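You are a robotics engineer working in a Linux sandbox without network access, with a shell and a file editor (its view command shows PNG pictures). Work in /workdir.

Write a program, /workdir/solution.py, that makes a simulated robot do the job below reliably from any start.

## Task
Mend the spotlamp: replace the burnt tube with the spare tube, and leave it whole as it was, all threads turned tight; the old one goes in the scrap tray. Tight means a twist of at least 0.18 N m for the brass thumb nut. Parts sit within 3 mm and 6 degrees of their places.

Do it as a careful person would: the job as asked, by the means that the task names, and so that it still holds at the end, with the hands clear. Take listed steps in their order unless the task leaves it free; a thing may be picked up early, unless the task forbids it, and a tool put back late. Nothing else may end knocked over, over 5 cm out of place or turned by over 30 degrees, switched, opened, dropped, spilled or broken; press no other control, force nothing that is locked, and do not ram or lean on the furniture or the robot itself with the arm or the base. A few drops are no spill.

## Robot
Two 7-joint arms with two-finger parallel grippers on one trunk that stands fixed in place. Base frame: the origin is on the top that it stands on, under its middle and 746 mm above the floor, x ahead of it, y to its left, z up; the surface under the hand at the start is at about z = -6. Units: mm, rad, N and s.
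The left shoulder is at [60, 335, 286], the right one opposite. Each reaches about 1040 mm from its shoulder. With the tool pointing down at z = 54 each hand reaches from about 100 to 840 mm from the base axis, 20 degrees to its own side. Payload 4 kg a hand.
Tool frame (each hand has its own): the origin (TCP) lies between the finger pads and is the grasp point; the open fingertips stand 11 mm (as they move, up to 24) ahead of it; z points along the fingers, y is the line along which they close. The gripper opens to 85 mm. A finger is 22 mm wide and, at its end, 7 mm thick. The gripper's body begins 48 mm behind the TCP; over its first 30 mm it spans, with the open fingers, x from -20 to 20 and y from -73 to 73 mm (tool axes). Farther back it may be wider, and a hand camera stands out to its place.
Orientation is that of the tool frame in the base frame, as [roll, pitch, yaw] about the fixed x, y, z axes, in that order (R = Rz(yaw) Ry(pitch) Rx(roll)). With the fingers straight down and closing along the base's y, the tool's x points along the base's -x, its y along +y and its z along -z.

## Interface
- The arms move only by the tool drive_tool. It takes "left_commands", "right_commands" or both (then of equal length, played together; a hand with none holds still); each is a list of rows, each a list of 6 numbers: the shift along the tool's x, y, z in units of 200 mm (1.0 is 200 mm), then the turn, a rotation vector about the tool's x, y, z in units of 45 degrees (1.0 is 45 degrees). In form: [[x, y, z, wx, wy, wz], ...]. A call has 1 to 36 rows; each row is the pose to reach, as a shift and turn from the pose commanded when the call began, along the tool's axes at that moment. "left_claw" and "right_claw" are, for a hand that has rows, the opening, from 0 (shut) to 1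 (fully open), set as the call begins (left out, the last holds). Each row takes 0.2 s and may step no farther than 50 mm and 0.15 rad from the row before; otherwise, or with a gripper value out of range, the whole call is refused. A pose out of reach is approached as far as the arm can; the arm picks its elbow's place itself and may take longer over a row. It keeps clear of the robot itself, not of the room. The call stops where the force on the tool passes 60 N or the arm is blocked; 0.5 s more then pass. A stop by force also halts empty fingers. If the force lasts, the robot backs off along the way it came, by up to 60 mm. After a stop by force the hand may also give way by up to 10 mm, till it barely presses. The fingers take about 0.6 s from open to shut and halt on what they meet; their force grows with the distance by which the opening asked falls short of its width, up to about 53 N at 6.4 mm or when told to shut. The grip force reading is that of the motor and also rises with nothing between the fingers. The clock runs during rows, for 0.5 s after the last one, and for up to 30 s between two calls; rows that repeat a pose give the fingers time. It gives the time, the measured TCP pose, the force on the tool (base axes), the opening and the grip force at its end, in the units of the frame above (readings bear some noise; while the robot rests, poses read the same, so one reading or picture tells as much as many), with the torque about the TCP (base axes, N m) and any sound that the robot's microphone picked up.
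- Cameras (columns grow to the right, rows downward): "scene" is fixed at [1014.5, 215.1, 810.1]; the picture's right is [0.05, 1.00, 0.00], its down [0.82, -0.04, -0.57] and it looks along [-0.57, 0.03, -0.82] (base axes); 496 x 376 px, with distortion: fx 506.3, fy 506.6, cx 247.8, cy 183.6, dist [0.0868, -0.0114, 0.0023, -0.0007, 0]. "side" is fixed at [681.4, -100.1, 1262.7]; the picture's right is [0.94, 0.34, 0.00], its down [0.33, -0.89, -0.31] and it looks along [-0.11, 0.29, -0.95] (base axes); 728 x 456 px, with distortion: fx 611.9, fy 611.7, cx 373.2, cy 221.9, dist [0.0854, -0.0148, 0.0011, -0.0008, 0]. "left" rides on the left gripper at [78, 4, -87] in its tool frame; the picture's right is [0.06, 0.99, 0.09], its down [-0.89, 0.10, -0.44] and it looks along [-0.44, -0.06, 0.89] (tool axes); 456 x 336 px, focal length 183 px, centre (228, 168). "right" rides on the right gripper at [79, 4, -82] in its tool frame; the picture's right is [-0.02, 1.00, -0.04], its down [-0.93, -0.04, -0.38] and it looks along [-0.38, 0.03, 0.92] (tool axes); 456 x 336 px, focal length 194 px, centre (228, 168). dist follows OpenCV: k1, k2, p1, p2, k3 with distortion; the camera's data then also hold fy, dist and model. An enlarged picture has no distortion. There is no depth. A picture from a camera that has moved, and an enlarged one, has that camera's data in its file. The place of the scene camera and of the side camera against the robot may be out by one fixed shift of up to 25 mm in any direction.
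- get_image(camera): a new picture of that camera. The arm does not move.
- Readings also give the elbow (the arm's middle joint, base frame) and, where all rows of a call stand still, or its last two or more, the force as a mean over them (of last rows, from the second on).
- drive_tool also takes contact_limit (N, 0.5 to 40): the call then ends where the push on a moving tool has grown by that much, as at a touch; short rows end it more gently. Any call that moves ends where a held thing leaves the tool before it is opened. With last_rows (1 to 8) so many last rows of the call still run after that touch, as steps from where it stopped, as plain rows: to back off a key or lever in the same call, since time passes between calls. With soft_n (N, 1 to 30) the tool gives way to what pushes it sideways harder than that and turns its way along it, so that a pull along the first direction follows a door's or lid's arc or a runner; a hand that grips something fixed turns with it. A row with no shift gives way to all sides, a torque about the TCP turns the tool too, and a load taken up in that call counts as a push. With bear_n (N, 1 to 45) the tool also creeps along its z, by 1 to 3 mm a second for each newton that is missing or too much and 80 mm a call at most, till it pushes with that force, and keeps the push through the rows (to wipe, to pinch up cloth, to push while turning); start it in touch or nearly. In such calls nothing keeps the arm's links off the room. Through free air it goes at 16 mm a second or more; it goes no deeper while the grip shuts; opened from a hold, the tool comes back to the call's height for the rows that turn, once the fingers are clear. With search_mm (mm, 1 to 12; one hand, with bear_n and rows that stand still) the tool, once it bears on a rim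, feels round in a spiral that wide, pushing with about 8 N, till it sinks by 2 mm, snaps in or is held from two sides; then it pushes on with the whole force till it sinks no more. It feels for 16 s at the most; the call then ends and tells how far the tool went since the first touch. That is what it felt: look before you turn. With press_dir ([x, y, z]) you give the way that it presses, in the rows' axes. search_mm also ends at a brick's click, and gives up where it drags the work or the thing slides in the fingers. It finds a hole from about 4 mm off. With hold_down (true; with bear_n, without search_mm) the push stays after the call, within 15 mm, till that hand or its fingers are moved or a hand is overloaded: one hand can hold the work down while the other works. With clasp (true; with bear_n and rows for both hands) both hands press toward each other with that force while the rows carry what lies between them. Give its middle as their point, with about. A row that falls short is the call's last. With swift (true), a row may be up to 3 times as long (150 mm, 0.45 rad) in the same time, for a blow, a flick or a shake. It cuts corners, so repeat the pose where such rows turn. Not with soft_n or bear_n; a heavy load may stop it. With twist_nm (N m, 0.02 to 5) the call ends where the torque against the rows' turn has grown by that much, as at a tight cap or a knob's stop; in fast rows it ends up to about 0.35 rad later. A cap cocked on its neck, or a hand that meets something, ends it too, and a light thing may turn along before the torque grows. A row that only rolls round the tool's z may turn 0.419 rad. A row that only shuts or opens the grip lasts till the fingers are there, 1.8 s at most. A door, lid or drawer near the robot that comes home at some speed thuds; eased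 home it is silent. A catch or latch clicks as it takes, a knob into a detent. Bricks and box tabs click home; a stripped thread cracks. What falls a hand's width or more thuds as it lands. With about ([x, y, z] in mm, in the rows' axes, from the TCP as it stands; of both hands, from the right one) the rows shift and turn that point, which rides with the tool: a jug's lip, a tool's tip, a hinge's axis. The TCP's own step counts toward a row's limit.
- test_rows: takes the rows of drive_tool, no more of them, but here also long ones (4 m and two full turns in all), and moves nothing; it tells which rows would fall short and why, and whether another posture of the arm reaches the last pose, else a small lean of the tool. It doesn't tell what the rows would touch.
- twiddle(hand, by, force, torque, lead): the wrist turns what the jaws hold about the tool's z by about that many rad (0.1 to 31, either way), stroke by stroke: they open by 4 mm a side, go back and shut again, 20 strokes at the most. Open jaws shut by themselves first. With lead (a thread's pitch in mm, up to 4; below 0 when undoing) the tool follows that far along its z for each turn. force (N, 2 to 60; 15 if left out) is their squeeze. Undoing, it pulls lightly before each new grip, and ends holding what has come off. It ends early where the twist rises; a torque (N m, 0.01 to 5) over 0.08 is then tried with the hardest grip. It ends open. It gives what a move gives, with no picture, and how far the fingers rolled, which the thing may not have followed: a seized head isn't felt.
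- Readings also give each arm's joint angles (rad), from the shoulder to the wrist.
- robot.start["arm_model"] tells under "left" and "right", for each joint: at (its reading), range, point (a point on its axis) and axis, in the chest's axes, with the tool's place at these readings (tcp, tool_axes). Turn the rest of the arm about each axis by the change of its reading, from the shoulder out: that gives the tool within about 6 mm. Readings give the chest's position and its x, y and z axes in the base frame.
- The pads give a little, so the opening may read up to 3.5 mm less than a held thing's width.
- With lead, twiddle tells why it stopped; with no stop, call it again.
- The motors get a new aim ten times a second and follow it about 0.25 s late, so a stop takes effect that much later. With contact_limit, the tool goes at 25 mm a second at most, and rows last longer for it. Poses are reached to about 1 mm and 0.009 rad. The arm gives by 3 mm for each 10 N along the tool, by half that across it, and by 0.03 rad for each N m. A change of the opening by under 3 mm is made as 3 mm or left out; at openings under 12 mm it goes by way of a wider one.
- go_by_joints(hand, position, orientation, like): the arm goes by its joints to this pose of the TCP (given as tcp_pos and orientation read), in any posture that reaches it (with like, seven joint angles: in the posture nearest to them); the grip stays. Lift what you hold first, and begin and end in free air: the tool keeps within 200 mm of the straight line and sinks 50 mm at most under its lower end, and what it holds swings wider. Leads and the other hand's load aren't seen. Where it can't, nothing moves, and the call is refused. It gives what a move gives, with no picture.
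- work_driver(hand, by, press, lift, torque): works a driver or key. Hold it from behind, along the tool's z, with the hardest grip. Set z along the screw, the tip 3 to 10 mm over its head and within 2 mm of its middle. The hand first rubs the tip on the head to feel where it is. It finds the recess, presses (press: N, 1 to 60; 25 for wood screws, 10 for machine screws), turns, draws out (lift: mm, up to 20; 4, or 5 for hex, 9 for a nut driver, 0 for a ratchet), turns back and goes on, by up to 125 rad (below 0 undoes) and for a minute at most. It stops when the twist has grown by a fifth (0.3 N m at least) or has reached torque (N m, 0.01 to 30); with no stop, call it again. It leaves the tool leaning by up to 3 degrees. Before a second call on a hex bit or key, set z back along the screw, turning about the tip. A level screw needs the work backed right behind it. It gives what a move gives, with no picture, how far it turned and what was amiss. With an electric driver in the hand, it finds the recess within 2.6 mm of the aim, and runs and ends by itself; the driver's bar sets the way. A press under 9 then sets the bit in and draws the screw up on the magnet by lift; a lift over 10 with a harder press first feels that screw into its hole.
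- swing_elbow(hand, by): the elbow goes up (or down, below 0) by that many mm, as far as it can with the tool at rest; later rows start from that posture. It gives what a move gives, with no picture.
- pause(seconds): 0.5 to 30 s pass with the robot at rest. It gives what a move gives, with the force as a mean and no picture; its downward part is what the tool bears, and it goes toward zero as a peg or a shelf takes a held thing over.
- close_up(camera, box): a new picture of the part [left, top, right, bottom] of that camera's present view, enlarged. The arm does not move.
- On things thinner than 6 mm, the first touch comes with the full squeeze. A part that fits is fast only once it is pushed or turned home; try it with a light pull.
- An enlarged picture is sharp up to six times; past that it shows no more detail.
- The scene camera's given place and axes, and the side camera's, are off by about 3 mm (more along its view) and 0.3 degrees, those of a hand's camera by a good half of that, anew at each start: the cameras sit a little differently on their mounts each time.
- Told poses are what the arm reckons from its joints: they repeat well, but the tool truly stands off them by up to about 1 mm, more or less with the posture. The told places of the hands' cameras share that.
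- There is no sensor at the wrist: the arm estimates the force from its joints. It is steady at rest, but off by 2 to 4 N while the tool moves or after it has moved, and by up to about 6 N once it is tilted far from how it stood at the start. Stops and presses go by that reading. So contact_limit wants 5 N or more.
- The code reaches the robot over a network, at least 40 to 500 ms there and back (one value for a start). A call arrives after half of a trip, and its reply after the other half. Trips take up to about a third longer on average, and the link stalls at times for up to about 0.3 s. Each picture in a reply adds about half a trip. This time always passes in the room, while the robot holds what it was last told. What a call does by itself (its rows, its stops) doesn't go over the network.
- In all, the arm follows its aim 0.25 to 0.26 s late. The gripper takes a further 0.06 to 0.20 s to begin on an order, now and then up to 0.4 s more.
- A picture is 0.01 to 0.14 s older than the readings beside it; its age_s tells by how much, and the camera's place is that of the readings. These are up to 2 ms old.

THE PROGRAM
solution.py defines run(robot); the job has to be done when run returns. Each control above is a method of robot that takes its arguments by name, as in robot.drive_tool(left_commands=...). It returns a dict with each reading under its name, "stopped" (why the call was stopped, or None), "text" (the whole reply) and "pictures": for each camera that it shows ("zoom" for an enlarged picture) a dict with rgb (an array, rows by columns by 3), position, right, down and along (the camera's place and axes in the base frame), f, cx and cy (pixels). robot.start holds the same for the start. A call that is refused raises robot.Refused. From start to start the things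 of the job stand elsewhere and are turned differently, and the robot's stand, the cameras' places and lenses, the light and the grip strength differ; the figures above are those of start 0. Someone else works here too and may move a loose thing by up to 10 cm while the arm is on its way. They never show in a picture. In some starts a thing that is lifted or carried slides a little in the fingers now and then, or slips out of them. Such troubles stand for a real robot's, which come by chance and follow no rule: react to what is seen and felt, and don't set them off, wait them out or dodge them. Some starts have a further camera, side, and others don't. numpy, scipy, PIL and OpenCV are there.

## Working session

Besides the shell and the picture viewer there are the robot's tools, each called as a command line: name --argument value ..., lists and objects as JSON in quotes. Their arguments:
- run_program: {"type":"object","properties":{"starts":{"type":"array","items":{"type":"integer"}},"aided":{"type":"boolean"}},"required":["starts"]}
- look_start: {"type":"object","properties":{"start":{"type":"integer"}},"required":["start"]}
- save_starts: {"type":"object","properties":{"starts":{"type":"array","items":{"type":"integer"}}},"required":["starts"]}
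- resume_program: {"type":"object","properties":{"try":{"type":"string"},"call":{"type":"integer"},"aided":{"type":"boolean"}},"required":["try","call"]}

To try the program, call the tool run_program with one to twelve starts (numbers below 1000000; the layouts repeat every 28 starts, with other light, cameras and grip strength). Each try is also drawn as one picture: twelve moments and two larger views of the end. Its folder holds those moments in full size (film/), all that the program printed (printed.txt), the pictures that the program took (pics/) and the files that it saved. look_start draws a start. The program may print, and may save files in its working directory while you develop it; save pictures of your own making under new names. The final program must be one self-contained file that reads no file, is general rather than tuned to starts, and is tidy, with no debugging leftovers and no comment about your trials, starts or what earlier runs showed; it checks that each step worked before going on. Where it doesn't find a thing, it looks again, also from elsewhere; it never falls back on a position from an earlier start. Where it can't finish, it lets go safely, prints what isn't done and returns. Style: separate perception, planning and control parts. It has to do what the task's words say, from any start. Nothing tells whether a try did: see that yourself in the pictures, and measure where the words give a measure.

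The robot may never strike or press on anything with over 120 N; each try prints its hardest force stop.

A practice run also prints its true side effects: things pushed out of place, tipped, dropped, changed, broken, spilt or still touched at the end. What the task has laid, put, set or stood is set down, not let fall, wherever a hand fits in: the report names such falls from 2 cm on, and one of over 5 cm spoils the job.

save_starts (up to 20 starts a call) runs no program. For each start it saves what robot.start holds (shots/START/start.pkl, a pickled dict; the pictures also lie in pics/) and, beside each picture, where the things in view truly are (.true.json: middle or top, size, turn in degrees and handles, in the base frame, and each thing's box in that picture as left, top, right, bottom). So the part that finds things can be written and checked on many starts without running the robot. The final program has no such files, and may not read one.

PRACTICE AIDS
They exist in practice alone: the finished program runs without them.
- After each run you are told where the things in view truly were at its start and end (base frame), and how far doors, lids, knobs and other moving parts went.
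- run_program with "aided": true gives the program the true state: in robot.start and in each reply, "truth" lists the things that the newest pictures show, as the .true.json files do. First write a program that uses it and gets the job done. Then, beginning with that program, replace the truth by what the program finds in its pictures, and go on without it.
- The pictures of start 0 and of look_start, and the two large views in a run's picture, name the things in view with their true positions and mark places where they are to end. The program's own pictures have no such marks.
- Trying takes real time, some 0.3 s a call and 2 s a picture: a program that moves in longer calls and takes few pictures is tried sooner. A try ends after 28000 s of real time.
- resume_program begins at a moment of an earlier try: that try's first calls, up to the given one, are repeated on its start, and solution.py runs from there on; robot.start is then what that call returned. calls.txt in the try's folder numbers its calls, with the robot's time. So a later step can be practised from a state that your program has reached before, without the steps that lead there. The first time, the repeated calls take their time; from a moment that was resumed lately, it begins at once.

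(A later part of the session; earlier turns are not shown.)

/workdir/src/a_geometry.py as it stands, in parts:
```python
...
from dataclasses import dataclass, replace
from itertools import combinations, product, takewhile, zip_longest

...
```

```bash
cd /workdir && cat src/h_job.py
```

```text
# ======================================================================================
# Control: getting to know the place
# ======================================================================================

HIGH = 370.   # a height of the TCP from which the hand clears all that stands on the table
MOUNT_PLAY = (2, 2, 6, 0.004, 0.004, 0.004)


def rise(hand):
    hand.travel(Pose(at_height(hand.pose.p, max(HIGH, hand.pose.p[2])), hand.pose.R))
    if hand.contorted:
        hand.straighten()


def park(hand):
    """Take an arm out of the other one's way."""
    rest = SHOULDERS[hand.side] * (1, 1.5, 1) + (230, 0, 130)
    rise(hand)
    hand.travel(Pose(rest, tool_axes(azimuth(hand.side, rest) + 2 * np.sign(hand.wrist))))


def lamp_guesses(robot, hands, pictures):
    """Where the lamp may be: by the pictures at hand, then with the arms aside, then from the hands."""
    def guesses(views):
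        return [pose for pose in guess_lamps(views) if pose.p[0] > 200 and norm(pose.p) < 900][:2]

    yield from guesses([View(picture) for picture in pictures.values()])
    for hand in hands.values():
        park(hand)
    fixed = [camera for camera in robot.start["pictures"] if camera not in hands]
    yield from guesses([View(robot.get_image(camera=camera)["pictures"][camera]) for camera in fixed])
    for hand, share in product(hands.values(), (1., 0.2)):
        point = vec(520, share * SHOULDERS[hand.side][1], 0)
        take_over(hands, hand.side).travel(hand.viewpoint(point, 460, azimuth(hand.side, point)))
        yield from guesses([hand.look_wide()])


def take_over(hands, side):
    """Get one hand ready high over the table, with the other one parked."""
    for hand in hands.values():
        if hand.side != side:
            park(hand)
    rise(hands[side])
    return hands[side]


def sight_lamp(robot, hands, pictures):
    """Find the lamp; returns the hand that is to do the job, a first fit and the view that gave it."""
    for guess in lamp_guesses(robot, hands, pictures):
        hand = take_over(hands, choose_side(guess))
        top = guess((0, 0, NUT_SEAT))
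        hand.travel(hand.viewpoint(top, 360, azimuth(hand.side, top) + np.copysign(2.2, hand.wrist)))
        view = hand.look(top, 150)
        fit = fit_shut_lamp(guess, view)
        trace("sight", guess.p, fit.pose.p, fit.scale, fit.support)  # DEV
        if fit.support > 0.55:
            return hand, fit, view
    raise Trouble("the lamp is not to be found")


def look_round(hand, top):
    """Pairs of pictures all round the lamp, and of the table between the lamp and the robot."""
    way, near, pairs = np.sign(hand.wrist), at_height(0.55 * top, top[2]), [hand.look_in_depth()]
    for point, angle in ((near, 0.8), (top + 110 * towards(azimuth(hand.side, top)), 0.), (near, -0.8), (top, -2.2)):
        hand.travel(hand.viewpoint(point, 370, azimuth(hand.side, point) + way * angle))
        pairs.append(hand.look_in_depth())
    return pairs


def calibrate(hand, bench, fit, views):
    """Look at the lamp from four sides; from that, its pose and size and the error of the hand's camera."""
    top, way = fit.pose((0, 0, NUT_SEAT * fit.scale)), np.sign(hand.wrist)
    out = azimuth(hand.side, top)
    views = views + [hand.look(top, 120)]
    for angle, lean in ((2.3, way * towards(out)), (0.78, towards(out - np.pi / 2)),
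                        (-0.78, -way * towards(out)), (-2.3, np.zeros(3))):
        poses = [hand.viewpoint(top, 175, out + way * angle, size * lean) for size in (0.3, 0., -0.3)]
        hand.travel(max(poses, key=lambda pose: min(bench.clearance(pose), 30)))
        views += [hand.look(fit.pose((GRILLE.corners(*span) + GRILLE.seat * UP) * fit.scale), 8)
                  for span in ((-1, -0.3), (0.3, 1))]
    for reach in (7, 3):
        fit = fit_shape(SHUT_LAMP, fit.pose, fit.scale, views, (15, 15, 15, FIXED, FIXED, 0.2), reach,
                        stretch=0.05, mount_play=MOUNT_PLAY)
    trace("lamp", SHUT_LAMP, fit.pose, fit, 1, views); trace(fit.scale, views[0].mount)  # DEV
    if fit.support < 0.72:
        raise Trouble("the pictures of the lamp do not agree")
    hand.mount = views[0].mount
    return fit


# ======================================================================================
# Control: finding, taking and putting parts
# ======================================================================================

@dataclass(eq=False)
class Part:
    name: str
    kind: Kind
    fitted: bool = False      # whether it sits in the lamp
    seat: tuple = (0., 0.)    # where it belongs there
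    raised: float = 0.        # how far a nut stands over that on its thread
    pose: Pose = None         # where it was last seen or left
    aside: Pose = None        # its place on the table while the lamp is open


class Fitter:
    """The working hand's skills. Each checks its outcome and raises Trouble where that is amiss."""

    def __init__(self, hand, bench, lamp, parts):
        self.hand, self.bench, self.lamp, self.scale, self.parts = hand, bench, lamp, bench.scale, parts
        self.table = lamp.p[2]
        self.busy = None   # the part that is being handled, till it lies where it should
        self.held = None   # its pose in the tool's frame, while the fingers have it

    def seat_of(self, part, z=None):
        z = part.kind.seat + part.raised if z is None else z
        return Pose(self.lamp(vec(*part.seat, z) * self.scale), self.lamp.R)

    def holds(self, kind):
        return abs(self.hand.opening - kind.width * self.scale) < 2.4 and self.hand.reading("grasp_force") > 5

    def balls(self):
        """Balls in the tool's frame that cover the hand and what it holds."""
        if self.held is None:
            return np.vstack([HAND_BALLS, OPEN_FINGER_BALLS])
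        kind = self.busy.kind
        rim = np.vstack([kind.corners(-share, share) for share in (1, 0.33)]) * (1, 1, 0) * self.scale
        return np.vstack([HAND_BALLS, np.c_[self.held(rim), np.full(len(rim), kind.rest)]])

    def fly(self, target, opening=None):
        """Go to a pose over and round what stands on the table."""
        hand, stride = self.hand, 45 if self.held is None else 30
        path = self.bench.route(hand.wrist, hand.pose, target, self.balls(), self.lamp, stride)
        gap = min(self.bench.clearance(pose, self.balls()) for pose in path); gap < 20 and trace("GAP", gap)  # DEV
        hand.follow(path, opening)

    # ---- looking

    def go_over(self, point, distance, headings=(), slant=0.25):
        """Put the camera over a point, at one of the headings if any are given. False if there is no room."""
        hand, bench, balls = self.hand, self.bench, self.balls()

        def cost(pose):
            too_low = max(bench.safe_height(pose, balls, self.lamp) - 12 - pose.p[2], 0)
            return bench.awkwardness(pose) + norm(pose.p - point) + 300 * norm(pose.R[:2, 2]) + 30 * too_low

        headings = headings or azimuth(hand.side, point) + np.arange(-2, 2.1, 0.5)
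        tool = min((hand.viewpoint(point, distance + extra, heading, slant=slant)
                    for heading, extra in product(headings, (0, 25, 50, 80, 120))), key=cost)
        if bench.clearance(tool) < 0:
            return False
        self.fly(tool, WIDE_OPEN if self.held is None else None)
        return True

    def pictures_of(self, kind, pose):
        spans = [(-1, 1)] if kind.round or kind is TRAY else [(-1, -0.2), (0.2, 1)]
        views = [self.hand.look(pose(kind.corners(*span) * self.scale)) for span in spans]
        if self.held is not None:
            load = self.busy.kind
            size = vec(*load.half, load.rest) * self.scale + 1.5
            for view in views:
                view.covers.append((self.hand.pose * self.held, [(-size, size + load.top * self.scale * UP)]))
        return views

    def guesses(self, part):
        """Where a part may be: where it was, then wherever pictures from farther and farther off show one."""
        kind, hand = part.kind, self.hand
        out = azimuth(hand.side, self.lamp.p)
        feet = [self.table + (kind.seat if part.fitted else kind.rest) * self.scale]
        outlooks = [(self.lamp.p + 210 * towards(out + angle), 430, both_ways(out + angle), 380)
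                    for angle in (0, 1, -1)]
        outlooks.append((0.55 * self.lamp.p, 430, (), 380))
        if part.pose is not None:
            yield part.pose.unrolled()
            outlooks = [(part.pose.p, 270, (), 150), (part.pose.p, 400, both_ways(out + 1.5), 300)] + outlooks
            if part is self.busy and self.bench.by_lamp(self.lamp, 100, part.pose.p):
                feet += [self.table + z * self.scale for z in (kind.seat, kind.seat + 14)]
        twins = [other.pose for other in self.parts if other is not part and other.kind is kind and other.pose]
        for centre, distance, headings, radius in outlooks:
            if self.go_over(centre, distance, headings):
                view = hand.look_wide()
                for foot in feet:
                    places = guess_places(kind, self.scale, view, foot, centre, radius)
                    yield from [pose for pose in places if all(apart(pose.p, twin.p) > 15 for twin in twins)][:2]

    def locate(self, part, headings=()):
        """Measure where a part lies now; returns the pictures that show it."""
        kind = part.kind
        slant = max((kind.half[0] * self.scale + 10) / 175 - self.hand.foresight, 0.25)
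        for guess, aside in zip(self.guesses(part), cycle((0., 0.3, 0.15))):   # from changing angles, against glare
            outlook = (150, headings, aside) if kind.round else (175, headings or both_ways(guess.yaw), slant + aside)
            if self.go_over(guess((0, 0, kind.top * self.scale)), *outlook):
                views = self.pictures_of(kind, guess)
                pose = recognise(kind, guess, self.scale, views)
                if pose is not None:
                    part.pose = pose.facing((part.pose or pose).R[:, 0])
                    return views
        raise Trouble(f"the {part.name} is not to be found")

    def locate_lamp(self, topmost, by_studs, headings):
        """Measure the lamp by its topmost part and, where they are bare, more closely by its studs."""
        topmost.pose = self.seat_of(topmost)
        views = self.locate(topmost, headings)
        self.lamp = level(at_height(topmost.pose.p, self.table), topmost.pose.yaw)
        if by_studs:
            self.lamp = self.measure_studs((-STUD_X, STUD_X)) or self.lamp
        for part in self.parts:
            if part.fitted and part is not topmost:
                part.pose = self.seat_of(part)
        return views

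    def measure_studs(self, ends):
        """The lamp's pose by the tops of one stud or both, if they show where they should."""
        views = [self.hand.look(self.lamp(vec(x, 0, STUD_TOP) * self.scale)) for x in ends]
        play = (3, 3, 0.1, FIXED, FIXED, 0.03 if len(ends) > 1 else FIXED)
        fit = max((fit_shape(STUDS, self.lamp.shifted(offset), self.scale, views, play, 1.)
                   for offset in product((0, -1.2, 1.2), (0, -1.2, 1.2), (0,))), key=lambda f: f.snugness)
        trace("studs", STUDS, self.lamp, fit, fit.snugness, views)  # DEV
        return fit.pose if fit.snugness > 0.35 else None

    def check_hold(self):
        """See how the part lies in the fingers now."""
        hand, kind = self.hand, self.busy.kind
        if not self.holds(kind):
            raise Trouble(f"the {self.busy.name} has left the fingers")
        guess, tips = hand.pose * self.held, hand.pose((0, 0, 18))
        facing, pivot = guess.facing(hand.pose.R[:, 0]), guess.inverse()(tips)
        views = [hand.look(facing(kind.corners(*span) * self.scale), 14)
                 for span in ([(-1, 1)] if kind.round else [(-1, 0.2), (0.5, 1)])]
        pose = recognise(kind, guess, self.scale, views, kind.slack, pivot, tries=250)
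        if pose is None:
            raise Trouble(f"the {self.busy.name} does not show in the fingers as it should")
        trace("held", (hand.pose.inverse() * pose).p - self.held.p, np.degrees(turn_of(hand.pose.R.T @ pose.R @ self.held.R.T)))  # DEV
        self.held = hand.pose.inverse() * pose

    # ---- taking and putting

    def reach_for(self, part, tool):
        """Bring the open fingers round a part, with a last look that it still lies there."""
        hand, kind = self.hand, part.kind
        gap = (3 if part.fitted else TUBE_GAP) if kind.tubular else 7
        way = tool.R[:, 2]
        self.fly(tool.shifted(-32 * way), kind.width * self.scale + 2 * gap)
        hand.trim(tool.shifted(-32 * way), [(0, 0, 20)], 0.7, 4)
        seen = recognise(kind, part.pose, self.scale, self.pictures_of(kind, part.pose), (4, 4, 0.3) + (FIXED,) * 3, least=0.5)
        if seen is None or apart(seen.p, part.pose.p) > 3:
            raise Trouble(f"the {part.name} is no longer where it was")
        if self.press_on(tool, way, 0.) > 3.5:
            raise Trouble(f"the fingers met something on their way to the {part.name}")
        hand.trim(tool.shifted(way * min((hand.pose.p - tool.p) @ way, 0)), [(0, 0, 20)], 0.5, 6)

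    def press_on(self, tool, way, beyond, stride=4.):
        """Go toward a pose, and a little beyond it, till the tool bears. Returns how far short it ends."""
        hand, short = self.hand, (tool.p - self.hand.pose.p) @ way
        for _ in range(4):
            slow = min(short + beyond, 2 * beyond)
            hand.slide(way, [(short + beyond - slow, stride), (slow, 1.)])
            before, short = short, (tool.p - hand.pose.p) @ way
            if self.held is not None and not self.holds(self.busy.kind):
                raise Trouble(f"the {self.busy.name} has left the fingers")
            if short < 2 or before - short < 1.5:
                break
            stride = 1.5
        trace("short", short, (hand.pose.p - tool.p)[:2])  # DEV
        return short

    def drag(self, part, by):
        """Slide the lamp over the table by the part that lies between the open fingers."""
        hand, opening = self.hand, self.hand.opening
        hand.set_fingers(0)
        hand.slide(unit(by), [(norm(by), 2)], 25)
        hand.set_fingers(opening)
        self.back_off()

    def grip_for(self, part, goal):
        return self.bench.choose_grip(part.kind, part.pose, goal, self.lamp)

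    def take(self, part, grip):
        """Pick a part up and lift it clear of the studs."""
        hand, kind = self.hand, part.kind
        self.reach_for(part, part.pose * grip)
        hand.set_fingers(kind.width * self.scale - 4 if kind.tubular else 0)
        if not self.holds(kind):
            raise Trouble(f"the fingers missed the {part.name}")
        self.lift(part, hand.pose.inverse() * part.pose)

    def lift(self, part, held):
        """Raise a part till it is free; if it hangs askew and binds, set it level again."""
        self.busy, self.held, part.fitted = part, held, False
        hand, start = self.hand, self.hand.pose * held
< truncated lines 291-448 >
... self.pictures, {}, None
        hand, fit, view = sight_lamp(self.robot, self.hands, pictures)
        pairs = look_round(hand, fit.pose((0, 0, NUT_SEAT)))
        hand.light = np.median([pair[0].light for pair in pairs])
        fit = calibrate(hand, Bench(hand.side, pairs, fit.pose, fit.scale), fit, [view])
        for view in sum(pairs, ()):
            view.remount(hand.mount)
        lamp = level(fit.pose.p, fit.pose.yaw).facing(fit.pose.p - SHOULDERS[hand.side])
        bench = Bench(hand.side, pairs, lamp, fit.scale)
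        self.fitter = Fitter(hand, bench, lamp, [*self.plates, *self.nuts, self.burnt, self.spare, self.tray])
        for part in (self.spare, self.tray):
            self.fitter.locate(part)
        obstacles = [(part.kind, part.pose) for part in (self.spare, self.tray)]
        on_table = [self.grille, self.screen, *self.nuts]
        for part, place in zip(on_table, bench.lay_out([part.kind for part in on_table], lamp, obstacles)):
            part.aside = place
        trace("aside", [(p.aside.p[:2].round(), round(np.degrees(p.aside.yaw))) for p in on_table], "tall", bench.tall.n)  # DEV

    def grasp_nut(self, nut):
        """Bring the open fingers round a nut on its stud; if the arm barely reaches it, draw the lamp nearer."""
        fitter, hand = self.fitter, self.fitter.hand
        for _ in range(5):
            self.locate_lamp()
            fitter.locate(nut)
            if apart(nut.pose.p, fitter.seat_of(nut).p) > 5:
                raise Trouble("the lamp has been moved")
            tool = level(nut.pose.p, hand.heading) * grip_on(NUT, fitter.scale, 0.)
            fitter.reach_for(nut, tool)
            excess = stretch_to(hand.side, tool.shifted(12 * UP)) - EASY_REACH
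            if excess < 10:
                return
            fitter.drag(nut, -min(excess, 30) * towards(azimuth(hand.side, tool.p)))
        raise Trouble(f"the {nut.name} is out of reach")

    def stand_over(self, nut, least_rise=0.):
        """Set the open hand upright round a nut on its stud, with its wrist clear of the stops."""
        fitter, hand = self.fitter, self.fitter.hand
        lowest = (fitter.seat_of(nut, NUT_SEAT) * grip_on(NUT, fitter.scale, 0.)).p[2]
        point = at_height(nut.pose.p, np.clip(hand.pose.p[2], lowest + least_rise, lowest + THREAD + 2))
        upright = Pose(point, tool_axes(hand.heading + np.clip(hand.wrist, -2.2, 2.2) - hand.wrist))
        hand.travel(upright)
        hand.trim(upright, [(0, 0, 20), (0, 0, -40)], 0.6, 5)

    def spin_nut(self, nut, by, twist):
        """Turn a nut by finger strokes. Returns whether they met that twist, and how far they turned."""
        fitter = self.fitter
        self.stand_over(nut)
        ended, rolled = fitter.hand.twiddle(by, twist)
        nut.raised = np.clip(nut.raised - rolled * PITCH / (2 * np.pi), 0, THREAD + 2)
        if "nothing" in ended or "left the" in ended:
            fitter.busy, nut.fitted = nut, False
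            raise Trouble(f"the {nut.name} has left the fingers")
        return "torque asked for" in ended, rolled

    def try_nut(self, nut, way, twist, turns):
        """Try a nut by short turns: does it hold against that twist, drag the lamp along, or give?"""
        self.watch_lamp(nut)
        for _ in range(turns):
            if self.spin_nut(nut, 0.15 * way, twist)[0]:
                return "holds"
            if abs(self.watch_lamp(nut) or 0.) > 0.045:
                self.bearing = max(self.bearing, 10)
                return "drags"
        return "gives"

    def run_nut(self, nut, way):
        """Spin a free nut along its thread. Returns whether it came to where it turns no further."""
        gone = 0.
        for _ in range(24):
            met, rolled = self.spin_nut(nut, 16. * way, self.running_twist)
            gone += abs(rolled)
            if self.fitter.holds(NUT) or gone > 80:
                break
            if met and abs(rolled) < 0.15:
                if self.try_nut(nut, way, SEATED_TWIST, 3) != "gives":
                    return True
                self.running_twist = min(self.running_twist + 0.01, 0.08)
        return False

    def watch_lamp(self, nut):
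        """From the hand round a nut, see how far the lamp has turned about its stud. None if it does not show."""
        fitter = self.fitter
        seat, stud, views = fitter.seat_of(self.grille), vec(*nut.seat, 0) * fitter.scale, [fitter.hand.look()]
        fit = max((fit_shape(GRILLE.shape, seat.turned(angle * UP, seat(stud)), fitter.scale, views,
                             (4, 4, 1, 0.01, 0.01, 0.1), 5., stud) for angle in np.linspace(-0.5, 0.5, 21)),
                  key=lambda f: f.support + f.snugness)
        trace("watch", GRILLE, seat, fit, fit.snugness, views)  # DEV
        if fit.support < 0.6:
            return None
        fitter.lamp = level(at_height(fit.pose.p, fitter.table), fit.pose.yaw)
        nut.pose = fitter.seat_of(nut)
        return wrap(fit.pose.yaw - seat.yaw)

    def wrench_nut(self, nut, way):
        """Give a seated nut a hard turn, bearing down as much as the lamp needs to stay put. Returns how far it got."""
        hand, turned, slid, slip = self.fitter.hand, 0., 0., 0.
        self.stand_over(nut, 3.)
        hand.set_fingers(0)
        while turned < HARD_TURN and slid < 0.2:
            if self.bearing and (slip > 0.04 or not turned):
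                hand.drive([STILL] * 6, bear_n=self.bearing)
                self.watch_lamp(nut)
            hand.roll(0.1 * way, 0.03)
            slip = abs(self.watch_lamp(nut) or 0.)
            turned, slid = turned + 0.1 - slip, slid + slip
            if slip > 0.04:
                self.bearing = min(self.bearing + 7, 26)
        hand.ease()
        trace("wrench", turned, slid, self.bearing)  # DEV
        return turned

    def measure_rise(self, nut):
        """Leave a nut on its stud and see, from aslant and from above, how far it stands over the grille."""
        fitter = self.fitter
        fitter.back_off()
        nut.pose = fitter.seat_of(nut)
        views = fitter.pictures_of(NUT, nut.pose) + fitter.locate(nut)
        pose = recognise(NUT, nut.pose, fitter.scale, views, (3, 3, 4) + (FIXED,) * 3, least=0.6) or nut.pose
        nut.raised = np.clip(pose.p[2] - fitter.seat_of(nut, NUT_SEAT).p[2], 0, THREAD + 2)
        trace("raised", nut.raised)  # DEV

    def free_nut(self, nut):
        """A nut that was let go at the very end of its thread binds; a turn in and out in one grip frees it."""
        hand = self.fitter.hand
        hand.travel(Pose(hand.pose.p, tool_axes(hand.heading - hand.wrist - 1.2)))
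        hand.set_fingers(0)
        self.watch_lamp(nut)
        for by in [0.4] * 3 + [-0.4] * 11:
            hand.roll(by)
            slid = self.watch_lamp(nut)
            if slid is None or abs(slid) > 0.12 or abs(hand.twist) > MOST_TWIST:
                return hand.set_fingers(hand.opening + 10)

    def undo_nut(self, nut):
        fitter = self.fitter
        if not nut.fitted:
            return
        self.grasp_nut(nut)
        for _ in range(7):
            if fitter.holds(NUT) or not self.run_nut(nut, -1):
                break
            if nut.raised < 2.5:
                self.wrench_nut(nut, -1)
            else:
                self.free_nut(nut)
        if not fitter.holds(NUT):
            self.measure_rise(nut)
            raise Trouble(f"the {nut.name} did not come off")
        fitter.lift(nut, grip_on(NUT, fitter.scale, 0.).inverse())
        seat = fitter.seat_of(self.grille)
        grille = recognise(GRILLE, seat, fitter.scale, fitter.pictures_of(GRILLE, seat))
        if grille is not None and grille(vec(*nut.seat, 0))[2] > seat.p[2] + 5 and grille.tilt > 0.025:
            fitter.put_down_here()
            fitter.busy, nut.fitted = None, True
            raise Trouble(f"the lamp comes up with the {nut.name}")
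        fitter.lay_aside()

    def lift_off(self, plate):
        fitter = self.fitter
        if plate.fitted:
            if plate is self.retainer:   # it goes on top of the grille, which saves room
                fitter.locate(self.grille)
                under = self.grille.pose
                plate.aside = level(at_height(under.p, fitter.table + GRILLE.top * fitter.scale), under.yaw)
            self.locate_lamp()
            fitter.take(plate, fitter.grip_for(plate, plate.aside or fitter.seat_of(plate)))
            fitter.lay_aside()

    def scrap_burnt(self):
        fitter, burnt, tray = self.fitter, self.burnt, self.tray

        def bed():
            return level(at_height(tray.pose.p, fitter.table + (TRAY_FLOOR + TUBE_RADIUS) * fitter.scale), tray.pose.yaw)

        if burnt.fitted:
            views = self.locate_lamp()
            seat = burnt_seat(fitter.lamp, fitter.scale, views)
            if seat is None:
                raise Trouble("none of the tubes looks burnt")
            burnt.seat = self.spare.seat = (0., seat)
            burnt.pose = fitter.seat_of(burnt)
        else:
            fitter.locate(burnt)
        fitter.take(burnt, fitter.grip_for(burnt, bed()))
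        fitter.locate(tray)
        if not fitter.set_down(bed()):
            raise Trouble("something is in the way in the scrap tray")
        burnt.pose = bed()
        fitter.locate(burnt)
        fitter.locate(tray)
        ends = bed().inverse()(burnt.pose(BURNT.corners() * fitter.scale)) / fitter.scale
        if (np.abs(ends) > (TRAY_X + 3, TRAY_Y + 3, 11)).any():
            raise Trouble("the burnt tube does not lie in the scrap tray")
        fitter.busy = None

    def lower_into(self, tool, above, span):
        """From just over what it must pass, lower the held part till it bears. Returns how far short that is."""
        fitter, hand = self.fitter, self.fitter.hand
        hand.travel(tool.shifted(above * UP), stride=5)
        hand.trim(tool.shifted(above * UP), fitter.held([(span, 0, 0), (-span, 0, 0)]), 0.4)
        return fitter.press_on(tool, -UP, 5., 2.)

    def check_seated(self, part):
        """Let go of a part that feels home, and see that it is."""
        fitter = self.fitter
        fitter.let_go(2.5 if part.kind.tubular else 6.)
        fitter.locate(part)
        ends = vec(part.kind.half[0], 0, 0) * [[1], [-1]] if part.kind.tubular else part.kind.corners()
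        off = norm(part.pose.facing(fitter.lamp.R[:, 0])(ends) - fitter.seat_of(part)(ends), axis=1).max()
        trace("off", off)  # DEV
        if off > 2.8:
            raise Trouble(f"the {part.name} lies {off:.0f} mm off its seat")
        fitter.busy, part.fitted = None, True

    def fit_spare(self):
        fitter, spare = self.fitter, self.spare
        fitter.locate(spare)
        fitter.take(spare, fitter.grip_for(spare, fitter.seat_of(spare)))
        self.locate_lamp()
        above = (BLOCK_TOP - SEAT_Z + TUBE_RADIUS) * fitter.scale + 2
        for nudge in (0., -0.7, 0.7):
            fitter.bring_over(fitter.seat_of(spare), above + 40)
            views = fitter.pictures_of(HOUSING, fitter.lamp)
            lamp = recognise(HOUSING, fitter.lamp, fitter.scale, views, least=0.55)
            if lamp is None:
                raise Trouble("the lamp has been moved")
            fitter.lamp = lamp
            goal = fitter.seat_of(spare).shifted(nudge * lamp.R[:, 0])
            if self.lower_into(fitter.bench.choose_put(SPARE, fitter.held, goal, lamp)[0], above, TUBE_HALF) < 2.5:
                return self.check_seated(spare)
            fitter.lift(spare, fitter.held)
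        raise Trouble("the spare tube does not go into its seat")

    def put_back(self, plate):
        """Lower a plate over the studs. They are measured with the hand turned as it will be, so its errors cancel."""
        fitter = self.fitter
        fitter.locate(plate)
        grip = fitter.grip_for(plate, fitter.seat_of(plate))
        self.locate_lamp([(fitter.seat_of(plate) * grip).yaw])
        goal, above = fitter.seat_of(plate), (STUD_TOP - plate.kind.seat) * fitter.scale + 2.5
        fitter.take(plate, grip)
        for nudge in (0 * EY, EY, -EY, EX, -EX):
            tool = fitter.bring_over(goal.shifted(1.3 * goal.R @ nudge), above + 24)
            if abs(self.lower_into(tool, above, STUD_X)) < 2.5:
                return self.check_seated(plate)
            fitter.lift(plate, fitter.held)
        raise Trouble(f"the {plate.name} does not go onto the studs")

    def start_nut(self, nut):
        """Set a nut on its stud, so far that the threads meet."""
        fitter, hand = self.fitter, self.fitter.hand
        self.locate_lamp()
        nut.pose = level(at_height(nut.pose.p, fitter.table), 0.)
        fitter.locate(nut)
        fitter.take(nut, fitter.grip_for(nut, fitter.seat_of(nut)))
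        for slant in (0., 0.2, 0., 0.35):
            fitter.go_over(fitter.seat_of(nut, STUD_TOP).p, 150, slant=slant)
            lamp = fitter.measure_studs(nut.seat[:1])
            if lamp is None:
                self.locate_lamp()
                continue
            fitter.lamp = lamp
            tool = fitter.bring_over(fitter.seat_of(nut, STUD_TOP - NUT_PILOT), NUT_PILOT + 26)
            if NUT_PILOT - 2 < self.lower_into(tool, NUT_PILOT + 2.5, 0.) < NUT_PILOT + 4:
                hand.drive([STILL] * 2, bear_n=8, search_mm=3)
            short = hand.pose.p[2] - tool.p[2]
            if fitter.holds(NUT) and -2.5 < short <= NUT_PILOT - 2:
                nut.fitted, nut.raised, nut.pose = True, THREAD + min(short, 1), hand.pose * fitter.held
                fitter.busy = fitter.held = None
                return hand.ease()
            fitter.lift(nut, fitter.held)
        raise Trouble(f"the {nut.name} does not go onto its stud")

    def tighten_nut(self, nut):
        """Tighten a seated nut to the most that the pads will pass on, or by a hard turn if the lamp would follow."""
        for twist, turns in zip(TIGHT_TWISTS, (4, 2, 3)):
            outcome = "drags" if self.bearing else self.try_nut(nut, 1, twist, turns)
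            if outcome != "gives":
                return outcome == "holds" or self.wrench_nut(nut, 1) > HARD_TURN / 2 or self.bearing > 20
        return False

    def do_up_nut(self, nut):
        """Screw a nut down from the start of its thread, tighten it and see that it lies on the grille."""
        if nut.raised > 2.5:
            self.undo_nut(nut)
        if nut.fitted:
            self.grasp_nut(nut)
        else:
            self.start_nut(nut)
        tight = self.run_nut(nut, 1) and nut.raised < 2.5 and self.tighten_nut(nut)
        self.measure_rise(nut)
        if not tight or nut.raised > 2.5:
            raise Trouble(f"the {nut.name} did not come tight on the grille")


def run(robot):
    job = Job(robot)
    steps = job.steps()
    while steps and job.persist(*steps[0][1:]):
        steps.pop(0)
    job.withdraw()
    print("Not done: " + "; ".join(step[0] for step in steps) + "." if steps else "The spotlamp is mended.")
```

```bash
cd /workdir && sed -n 288,450p src/h_job.py
```

```text
        """Raise a part till it is free; if it hangs askew and binds, set it level again."""
        self.busy, self.held, part.fitted = part, held, False
        hand, start = self.hand, self.hand.pose * held
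        on_studs = self.bench.by_lamp(self.lamp, 0, start.p) and not part.kind.tubular
        free = max(self.table + STUD_TOP * self.scale + 6, start.p[2] + 8) if on_studs else start.p[2] + 22
        for _ in range(4):
            stopped = hand.slide(UP, [(free - (hand.pose * self.held).p[2], 5)], 10)
            if self.holds(part.kind) and not stopped:
                return
            self.check_hold()
            hanging = hand.pose * self.held
            if on_studs and hanging.tilt > 0.05:
                hand.travel(level(at_height(start.p, hanging.p[2]), start.yaw) * self.held.inverse(), stride=2)
        self.put_down_here()
        raise Trouble(f"the {part.name} sticks")

    def put_down_here(self):
        self.hand.slide(-UP, [(self.hand.pose.p[2] - self.table, 3)], 10)
        self.let_go()

    def bring_over(self, goal, height):
        """Carry the held part over its goal and see how it is held; returns the tool's pose at the goal."""
        kind = self.busy.kind
        self.fly(self.bench.choose_put(kind, self.held, goal, self.lamp)[0].shifted(height * UP))
        self.check_hold()
        return self.bench.choose_put(kind, self.held, goal, self.lamp)[0]

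    def set_down(self, place):
        """Lower the held part onto a place and let go of it, unless something is in the way there."""
        tool = self.bring_over(place, 46)
        self.hand.travel(tool.shifted(36 * UP), stride=8)
        sag = 12 * abs(tool.R[2, 1])   # a tool that leans sideways lands on its lower finger, which sinks as it opens
        if self.press_on(tool, -UP, 7., 5.) > 7 + sag:
            self.hand.travel(tool.shifted(46 * UP), stride=8)
            return False
        if sag > 1.5:
            self.hand.travel(self.hand.pose.shifted(sag * UP))
        self.let_go()
        return True

    def let_go(self, gap=6.):
        hand, part = self.hand, self.busy
        part.pose, self.held = hand.pose * self.held, None
        hand.set_fingers(part.kind.width * self.scale + 2 * gap)
        self.back_off()

    def back_off(self):
        self.hand.travel(self.hand.pose * Pose(-30 * UP, np.eye(3)), stride=10)

    def lay_aside(self):
        """Lay the held part at its place on the table, or at another if that one is taken."""
        part = self.busy
        others = [(other.kind, pose) for other in self.parts if other is not part
                  for pose in [other.aside if other.fitted else other.pose] if pose is not None]
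        if part.aside is not None and self.bench.by_lamp(self.lamp, 20, part.aside(part.kind.corners())).any():
            part.aside = None
        for _ in range(3):
            part.aside = part.aside or self.bench.lay_out([part.kind], self.lamp, others)[0]
            if self.set_down(part.aside):
                self.busy = None
                return
            others.append((NUT, part.aside))
            part.aside = None
        raise Trouble(f"there is no free place for the {part.name}")

    def recover(self):
        """After a mishap, get the hand empty and the part in hand, or astray on the lamp, onto the table."""
        hand, part = self.hand, self.busy
        if self.held is not None and self.holds(part.kind):
            self.lift(part, self.held)
            return self.lay_aside()
        if self.held is not None:
            lost, self.held = hand.pose * self.held, None
            ground = part.kind.seat if self.bench.by_lamp(self.lamp, 0, lost.p) else part.kind.rest
            part.pose = level(at_height(lost.p, self.table + ground * self.scale), lost.yaw)
        hand.set_fingers(hand.opening + 8)
        self.back_off()
        if hand.contorted:
            rise(hand)
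        if part is not None:
            self.locate(part)
            if part.kind is NUT and norm(part.pose.p - self.seat_of(part).p) < 12:
                part.fitted, part.raised = True, THREAD
            elif part.pose.p[2] > self.table + 25:
                self.take(part, self.grip_for(part, part.aside or self.seat_of(part)))
                self.lay_aside()
        self.busy = None


# ======================================================================================
# Control: the job
# ======================================================================================

TRIES = 5
SEATED_TWIST = 0.13      # N m: far more than a free nut takes
TIGHT_TWISTS = (0.32, 0.26, 0.21)
MOST_TWIST = 0.7
HARD_TURN = 0.36         # rad: from seated to well beyond tight
NUT_PILOT = 6.           # how far a nut drops onto its stud before the threads meet
THREAD = STUD_TOP - NUT_PILOT - NUT_SEAT


class Job:
    def __init__(self, robot):
        self.robot, self.fitter = robot, None
        self.hands = {side: Hand(robot, side) for side in SHOULDERS}
        self.pictures = robot.start["pictures"]
        self.running_twist = 0.045   # N m: where a spinning nut is stopped; too little to turn the lamp along
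        self.bearing = 0             # N: the push on a nut that the lamp has needed to stay put in a hard turn
        self.nuts = [Part("far thumb nut", NUT, True, (STUD_X, 0)), Part("near thumb nut", NUT, True, (-STUD_X, 0))]
        self.grille, self.screen = Part("safety grille", GRILLE, True), Part("filter screen", SCREEN, True)
        self.retainer = Part("tube retainer", RETAINER, True)
        self.plates = [self.grille, self.screen, self.retainer]
        self.housing, self.tray = Part("lamp housing", HOUSING, True), Part("scrap tray", TRAY)
        self.burnt, self.spare = Part("burnt tube", BURNT, True), Part("spare tube", SPARE)

    def steps(self):
        """What is to be done, in order, as (words, method, arguments)."""
        return [("find the lamp, the spare tube and the scrap tray", self.survey),
                *((f"take off the {nut.name}", self.undo_nut, nut) for nut in self.nuts),
                *((f"take off the {plate.name}", self.lift_off, plate) for plate in self.plates),
                ("put the burnt tube in the scrap tray", self.scrap_burnt),
                ("fit the spare tube", self.fit_spare),
                *((f"put back the {plate.name}", self.put_back, plate) for plate in self.plates[::-1]),
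                *((f"screw the {nut.name} tight", self.do_up_nut, nut) for nut in self.nuts)]

    def persist(self, step, *arguments):
        """Do a step, with new tries after mishaps. Returns whether it got done."""
        for attempt in range(TRIES):
            try:
                if attempt and self.fitter:
                    self.fitter.recover()
                step(*arguments)
                return True
            except (Trouble, self.robot.Refused) as trouble:
                print(f"Setback: {trouble}.")
                trace("SETBACK", trouble)  # DEV
        return False

    def withdraw(self):
        """Set down what the hand still holds, open it and take it clear of the work."""
        fitter = self.fitter
        if fitter is None:
            return
        hand = fitter.hand
        with suppress(Trouble, self.robot.Refused):
            if fitter.held is not None:
                fitter.lay_aside()
        with suppress(Trouble, self.robot.Refused):
            if fitter.held is not None:
                fitter.put_down_here()
            hand.set_fingers(hand.opening + 6)
            rise(hand)

    def locate_lamp(self, headings=()):
        topmost = next(part for part in self.plates + [self.housing] if part.fitted)
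        by_studs = self.spare.fitted and not any(nut.fitted for nut in self.nuts)
        return self.fitter.locate_lamp(topmost, by_studs, headings)

    def survey(self):
        pictures, self.pictures, self.fitter = self.pictures, {}, None
        hand, fit, view = sight_lamp(self.robot, self.hands, pictures)
        pairs = look_round(hand, fit.pose((0, 0, NUT_SEAT)))
```

```bash
cd /workdir && cat src/g_hand.py && cat dev/build.py
```

```text
# ======================================================================================
# Control: one arm with its gripper and camera
# ======================================================================================

TOUCH = 6.5   # N: a push that counts as a touch
GIVE = 0.3    # mm per N along the tool
WIDE_OPEN = 85.
STILL = Pose(np.zeros(3), np.eye(3))


class Hand:
    def __init__(self, robot, side):
        self.robot, self.side, self.reply = robot, side, robot.start
        self.mount, self.light = np.zeros(6), None
        self.lens = robot.start["pictures"].get(side) or robot.get_image(camera=side)["pictures"][side]
        first = View(self.lens)
        self.camera = self.pose.inverse() * Pose(first.eye, first.axes)
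        edge = self.pose.R.T @ first.ray((first.centre[0], 0))
        self.foresight = edge[0] / edge[2]   # how far the camera sees ahead of itself, as a share of the distance

    def reading(self, name):
        return self.reply[f"{self.side}_{name}"]

    @property
    def pose(self):
        return Pose(vec(*self.reading("tcp_pos")), Rotation.from_euler("xyz", self.reading("orientation")).as_matrix())

    @property
    def heading(self):
        return heading_and_lean(self.pose.R)[0]

    @property
    def opening(self):
        return self.reading("grip_width")

    @property
    def wrist(self):
        return self.reading("joint angles")[6] * (-1 if self.side == "left" else 1)

    @property
    def twist(self):
        """The torque that resists a clockwise turn of the upright tool."""
        return self.reading("wrist_torque")[2]

    @property
    def contorted(self):
        """Whether the shoulder faces away from the hand, where it soon meets its stop."""
        return abs(wrap(self.reading("joint angles")[0] + azimuth(self.side, self.pose.p))) > 1.5

    def straighten(self):
        """Bring the arm into its plain posture, the elbow up, with the tool a little higher."""
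        roll = wrist_angle(self.side, self.pose) * (-1 if self.side == "left" else 1)
        plain = [-azimuth(self.side, self.pose.p), 0.3, 0., 1.3, 0., 1.5, roll]
        self.reply = self.robot.go_by_joints(hand=self.side, position=(self.pose.p + 50 * UP).tolist(),
                                             orientation=self.reading("orientation"), like=[float(x) for x in plain])

    def drive(self, steps, opening=None, **options):
        """Play poses that are given from the present aim. Returns why it stopped, if it did."""
        rows = [[float(x) for x in (*step.p / 200, *turn_of(step.R) / (np.pi / 4))] for step in steps]
        options[f"{self.side}_commands"] = rows
        if opening is not None:
            options[f"{self.side}_claw"] = float(np.clip(opening / WIDE_OPEN, 0, 1))
        self.reply = self.robot.drive_tool(**options)
        return self.reply["stopped"]

    def follow(self, path, opening=None):
        """Go along poses through free air."""
        for poses in (path, path[-1:]):
            self._play(poses, opening)
            if norm(self.reading("wrist_force")) > 2 * TOUCH:
                raise Trouble("the hand has met something")
            if norm(self.pose.p - path[-1].p) < 8:
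                return
        raise Trouble("the arm does not reach that far")

    def _play(self, path, opening):
        poses = [self.pose]
        for pose in path:
            last = poses[-1]
            step = last.inverse() * pose
            count = int(max(norm(step.p) / 48, norm(turn_of(step.R)) / 0.145)) + 1
            poses += [last * step.part_way((k + 1) / count) for k in range(count)]
        while len(poses) > 1:
            steps = [poses[0].inverse() * pose for pose in poses[1:37]]
            steps = list(takewhile(lambda s: norm(turn_of(s.R)) < 3, steps))
            stopped = self.drive(steps, opening)
            if stopped:
                raise Trouble(stopped)
            poses = poses[len(steps):]

    def travel(self, target, opening=None, stride=45.):
        self.follow(path_through(self.side, stations(self.side, self.wrist, self.pose, target), stride), opening)

    def trim(self, target, points, tolerance, tries=10):
        """Nudge the tool till these points of it stand over their places at the target pose."""
        target = lean_into_reach(self.side, target)
        for attempt in range(tries):
            error = target(points) - self.pose(points)
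            if norm(error[:, :2], axis=1).max() < tolerance * (1 + attempt / tries) and abs(error[:, 2].mean()) < 1:
                return
            stopped = self.drive([(self.pose.inverse() * target).part_way(0.7)] * 2)
            if stopped:
                raise Trouble(stopped)

    def slide(self, direction, legs, limit=TOUCH):
        """Go straight by (distance, stride) legs, or till the tool meets something: then tell why."""
        marks, gone, start = [], 0., self.pose
        for distance, stride in legs:
            if distance > 0:
                marks += list(gone + np.linspace(0, distance, int(distance / stride) + 2)[1:])
                gone += distance
        poses = [start] + [lean_into_reach(self.side, start.shifted(mark * direction), reach=FULL_REACH + 2)
                           for mark in marks]
        for first in range(0, len(marks), 36):
            steps = [poses[first].inverse() * pose for pose in poses[first + 1:first + 37]]
            stopped = self.drive(steps, contact_limit=limit)
            if stopped:
                return stopped
        return None

    def set_fingers(self, opening):
        self.drive([STILL] * 3, opening)

    def ease(self):
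        """Open the fingers a little, and take back the push with which the upright tool bears down."""
        self.drive([Pose(-GIVE * max(self.reading("wrist_force")[2], 0) * UP, np.eye(3))] * 3, self.opening + 10)

    def roll(self, by, stride=0.14):
        """Turn about the tool's z by less than a half turn, following a nut's thread."""
        angles = np.linspace(0, by, int(abs(by) / stride) + 2)[1:]
        self.drive([Pose(UP * PITCH * angle / (2 * np.pi), turn(UP * angle)) for angle in angles])

    def twiddle(self, by, torque):
        """Turn a nut by finger strokes; returns why that ended early, if it did, and how far they turned."""
        self.reply = self.robot.twiddle(hand=self.side, by=by, force=50., torque=torque,
                                        lead=float(np.copysign(PITCH, by)))
        return self.reply["stopped"] or "", self.reply.get("fingers rolled", 0.)

    def look(self, points=None, margin=10.):
        """A picture from the hand's camera, enlarged onto the points if there are any."""
        if points is None:
            picture = self.robot.get_image(camera=self.side)["pictures"][self.side]
        else:
            camera = self.pose * self.camera
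            whole = View(dict(self.lens, position=camera.p, right=camera.R[:, 0], down=camera.R[:, 1],
                              along=camera.R[:, 2]), self.mount)
            picture = self._enlarge(whole.box_round(points, margin))
        return View(picture, self.mount, self.pose, self.opening, self.light)

    def look_wide(self):
        """All that the camera sees, twice as fine as a plain picture: put together from its quarters."""
        rows, columns = (size // 2 for size in np.shape(self.lens["rgb"])[:2])
        tiles = [[self._enlarge([x, y, x + columns, y + rows]) for x in (0, columns)] for y in (0, rows)]
        rgb = np.vstack([np.hstack([tile["rgb"] for tile in row]) for row in tiles])
        return View(dict(tiles[0][0], rgb=rgb), self.mount, self.pose, self.opening, self.light)

    def look_in_depth(self):
        """Two plain pictures from places a little apart."""
        first = self.look()
        self.travel(self.pose.shifted(-35 * towards(azimuth(self.side, self.pose.p))))
        return first, self.look()

    def _enlarge(self, box):
        return self.robot.close_up(camera=self.side, box=box)["pictures"]["zoom"]

    def viewpoint(self, point, distance, heading, lean=(0., 0., 0.), slant=0.25):
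        """The tool's pose that has the point this far under the camera, and `slant` of that behind it."""
        R = tool_axes(heading, lean)
        tool = Pose(point - R @ (self.camera.p + vec(-slant, 0, 1) * distance), R)
        return lean_into_reach(self.side, tool, point, EASY_REACH)


"""build.py final | dev [last_step] | resume RUN STEP [last_step] [extra.py]"""
import sys,glob,base64,re
src=''.join(open(f).read() for f in sorted(glob.glob('/workdir/src/*.py')))
a=sys.argv[1:];ex=open(a.pop()).read() if a[-1].endswith('.py') else ''
if a[0]=='final': src=''.join(l for l in src.splitlines(True) if '# DEV' not in l)
else:
    res=None;last=a[1:]
    if a[0]=='resume':
        f,=glob.glob(f'/workdir/runs/{a[1]}/state_{a[2]}_*.bin');n=int(f.split('_')[-1][:-4]);last=a[3:]
        res=(int(a[2]),n,base64.b64encode(open(f,'rb').read()).decode());print('resume runs/%s at call'%a[1],n)
    src+=open('/workdir/dev/wrap.py').read()+f'\n_RESUME={res!r}\n_LAST={int(last[0]) if last else None}\n'+ex
compile(src,'solution.py','exec');open('/workdir/solution.py','w').write(src)
```

```bash
cd /workdir && sed -i 's/from itertools import combinations, product/from itertools import combinations, cycle, product/' src/a_geometry.py && python3 dev/build.py dev && python3 -m pyflakes solution.py 2>&1 | head; cat dev/wrap.py; cat dev/nuts.py; cat dev/wr.sh
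```

```text
python3.13: No module named pyflakes
# ---------------- DEV WRAPPER
import pickle, base64, zlib, io, traceback, time
np.set_printoptions(precision=2, suppress=True, linewidth=250)
_LOG = open('log.txt', 'w'); _FITS = []; _N = [0]; _TRUTH = []
_KINDS = dict(RETAINER=RETAINER, SCREEN=SCREEN, GRILLE=GRILLE, SPARE=SPARE, BURNT=BURNT, NUT=NUT, TRAY=TRAY)
_TN = dict(RETAINER='tube retainer', SCREEN='filter screen', GRILLE='safety grille', SPARE='spare tube', BURNT='burnt tube', NUT='brass thumb nut', TRAY='scrap tray')
def _nm(o): return next((k for k, v in globals().items() if v is o and k.isupper()), '?')
def _f(x): return '%.3f' % x if isinstance(x, (float, np.floating)) else str(x).replace('\n', '')
def trace(*a):
    if len(a) == 6 and isinstance(a[3], Fit):
        tag, kind, guess, fit, share, views = a; n = _nm(kind)
        T = [t for t in _TRUTH if t['name'] == _TN.get(n, 'lamp housing')]
        t = min(T, key=lambda t: apart(np.array(t['centre']), fit.pose.p), default=None)
        _FITS.append((_N[0], tag, n, (guess.p, guess.R), (fit.pose.p, fit.pose.R), fit.scale, [(getattr(v, 'call', -1), v.mount, v.tool and (v.tool.p, v.tool.R), v.opening, v.light) for v in views]))
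        a = ('#%d' % (len(_FITS) - 1), tag, n, fit.pose.p, 'yaw %.1f tilt %.1f' % (np.degrees(fit.pose.yaw), np.degrees(fit.pose.tilt)), 'd', guess.R.T @ (fit.pose.p - guess.p), 'sup %.2f col %.2f' % (fit.support, share), t and ('TRUE', t['centre'], t['yaw'], t['tilt'], t['foot_top_z'][0]))
        if tag == 'watch':
            H = [t for t in _TRUTH if t['name'] in ('lamp housing', 'safety grille')]; Q = sorted((t for t in _TRUTH if t['name'] == 'brass thumb nut'), key=lambda t: apart(np.array(t['centre']), views[0].tool.p))
            if H and Q: a += ('REL %.0f' % ((Q[0]['yaw'] - H[0]['yaw'] + 180) % 360 - 180),)
    print('  *', *map(_f, a), file=_LOG, flush=True)
_vi = View.__init__
def _vinit(self, *a, **k): _vi(self, *a, **k); self.call = _N[0]
View.__init__ = _vinit
class _Proxy:
    def __init__(s, r): s._r = r; s.start = r.start; s.Refused = r.Refused
    def __getattr__(s, name):
        def call(**k):
            r = getattr(s._r, name)(**k); _N[0] += 1
            if r.get('truth'): _TRUTH[:] = r['truth']
            r.pop('truth', None)
            for c, p in r.get('pictures', {}).items(): _PICS[_N[0]] = dict(p, rgb=cv2.imencode('.jpg', np.asarray(p['rgb'])[:, :, ::-1], [cv2.IMWRITE_JPEG_QUALITY, 97, cv2.IMWRITE_JPEG_SAMPLING_FACTOR, cv2.IMWRITE_JPEG_SAMPLING_FACTOR_444])[1])
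            if 'left_tcp_pos' in r and name not in ('get_image', 'close_up'):
                h = k.get('hand') or ('left' if 'left_commands' in k else 'right' if 'right_commands' in k else _SIDE[0]); _SIDE[0] = h
                hd, le = heading_and_lean(Rotation.from_euler('xyz', r[h + '_orientation']).as_matrix())
                ex = [x[:150] for x in r['text'].split('\n') if not x.startswith(('left_', 'right_', 'chest', 'time_s', 'left joints', 'right joints', 'stopped', 'strokes'))]
                o = {a[:6]: (round(b, 2) if isinstance(b, float) else b) for a, b in k.items() if 'commands' not in a and a != 'hand'}
                print(_N[0], name[:5], h[0], len(k.get(h + '_commands', [])), o or '', 't', r['time_s'], r[h + '_tcp_pos'], 'h%.1f' % np.degrees(hd), np.degrees(le[:2]).round(1), 'F', r[h + '_wrist_force'], 'Tz', r[h + '_wrist_torque'][2], 'w', r[h + '_grip_width'], 'g', r[h + '_grasp_force'], 'j', r[h + '_joint angles'][6], 'j1 %.1f e%.0f' % (r[h + '_joint angles'][0] + azimuth(h, vec(*r[h + '_tcp_pos'])), r[h + '_elbow'][2]), ('STOP ' + r['stopped'][:130].replace('the force on the tool changed by as much as was asked', 'touch').split('; the commanded')[0]) if r['stopped'] else '', ex or '', file=_LOG, flush=True)
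            return r
        return call
_PICS = {}; _SIDE = ['left']
class _P(pickle.Pickler):
    def persistent_id(s, o):
        if isinstance(o, _Proxy): return 'robot'
        if isinstance(o, (Kind, Shape)): return _nm(o)
        if isinstance(o, type) and globals().get(o.__name__) is o and o.__module__ == Job.__module__: return o.__name__
def _dump(job):
    b = io.BytesIO(); _P(b).dump(job.__dict__); return zlib.compress(b.getvalue())
def _undump(data, robot):
    class U(pickle.Unpickler):
        def persistent_load(s, i): return robot if i == 'robot' else globals()[i]
    return U(io.BytesIO(zlib.decompress(data))).load()
_run, _steps = run, Job.steps
def _dev_steps(job):
    first = 0
    if _RESUME:
        first, _N[0], data = _RESUME; job.__dict__.update(_undump(base64.b64decode(data), job.robot)); job.fitter.hand.reply = job.robot.start
    out = []
    for i, st in list(enumerate(_steps(job)))[first:_LAST]:
        k = next(j for j, x in enumerate(st) if callable(x))
        def f(*a, i=i, g=st[k]):
            if i: open('state_%d_%d.bin' % (i, _N[0]), 'wb').write(_dump(job))
            print('== step', i, g.__name__, [getattr(x, 'name', x) for x in a], 'call', _N[0], file=_LOG, flush=True)
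            return g(*a)
        out.append((*st[:k], f, *st[k + 1:]))
    _JOB.append(job)
    return out
Job.steps = _dev_steps; _JOB = []
def run(robot):
    t0 = time.time()
    try:
        _run(_Proxy(robot))
        if 'extra' in globals(): extra(_JOB[0])
    except Exception: print(traceback.format_exc()[-700:]); print(traceback.format_exc(), file=_LOG, flush=True)
    finally: pickle.dump((_FITS, _PICS), open('fits.pkl', 'wb')); print('real %.0f s cpu %.0f' % (time.time() - t0, time.process_time()), file=_LOG, flush=True)
Hand.foresight = 0.3
import re,sys,glob
for run in sys.argv[1:]:
  for f in sorted(glob.glob(f'/workdir/runs/{run}/log.txt')):
    o=[f.split('/')[-2][9:]+':']
    for l in open(f):
        if re.match('== step (1|2|11|12) ',l): o.append('|')
        elif ' twidd ' in l:
            r=re.search(r'rolled: ([-\d.]+)',l)
            o.append(('T' if 'torque asked' in l else 'off' if 'come off' in l else 'S' if 'STOP' in l else '')+('%.1f'%float(r[1]) if r else '?'))
        elif 'twist_' in l: o.append('['+('X' if 'STOP' in l else '')+re.search(r'Tz (\S+)',l)[1]+']')
    print(*o)
#!/bin/bash
# wr.sh GLOB : wrench summaries with true nut angles
for d in /workdir/runs/$1; do echo "-- ${d##*/}"; grep -E "watch|wrench|raised|SETB" $d/log.txt | sed -E 's/.*watch.*sup 0?(\.[0-9]+).*REL (-?[0-9]+).*/\2(\1)@/; s/.*watch.*sup 0?(\.[0-9]+).*/(\1)@/; s/ +/ /g; s/ \* //; s/0\./\./g' | tr '\n' '|' | sed 's/@|/ /g; s/|raised/ raised/g; s/|/\n/g'; done
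```

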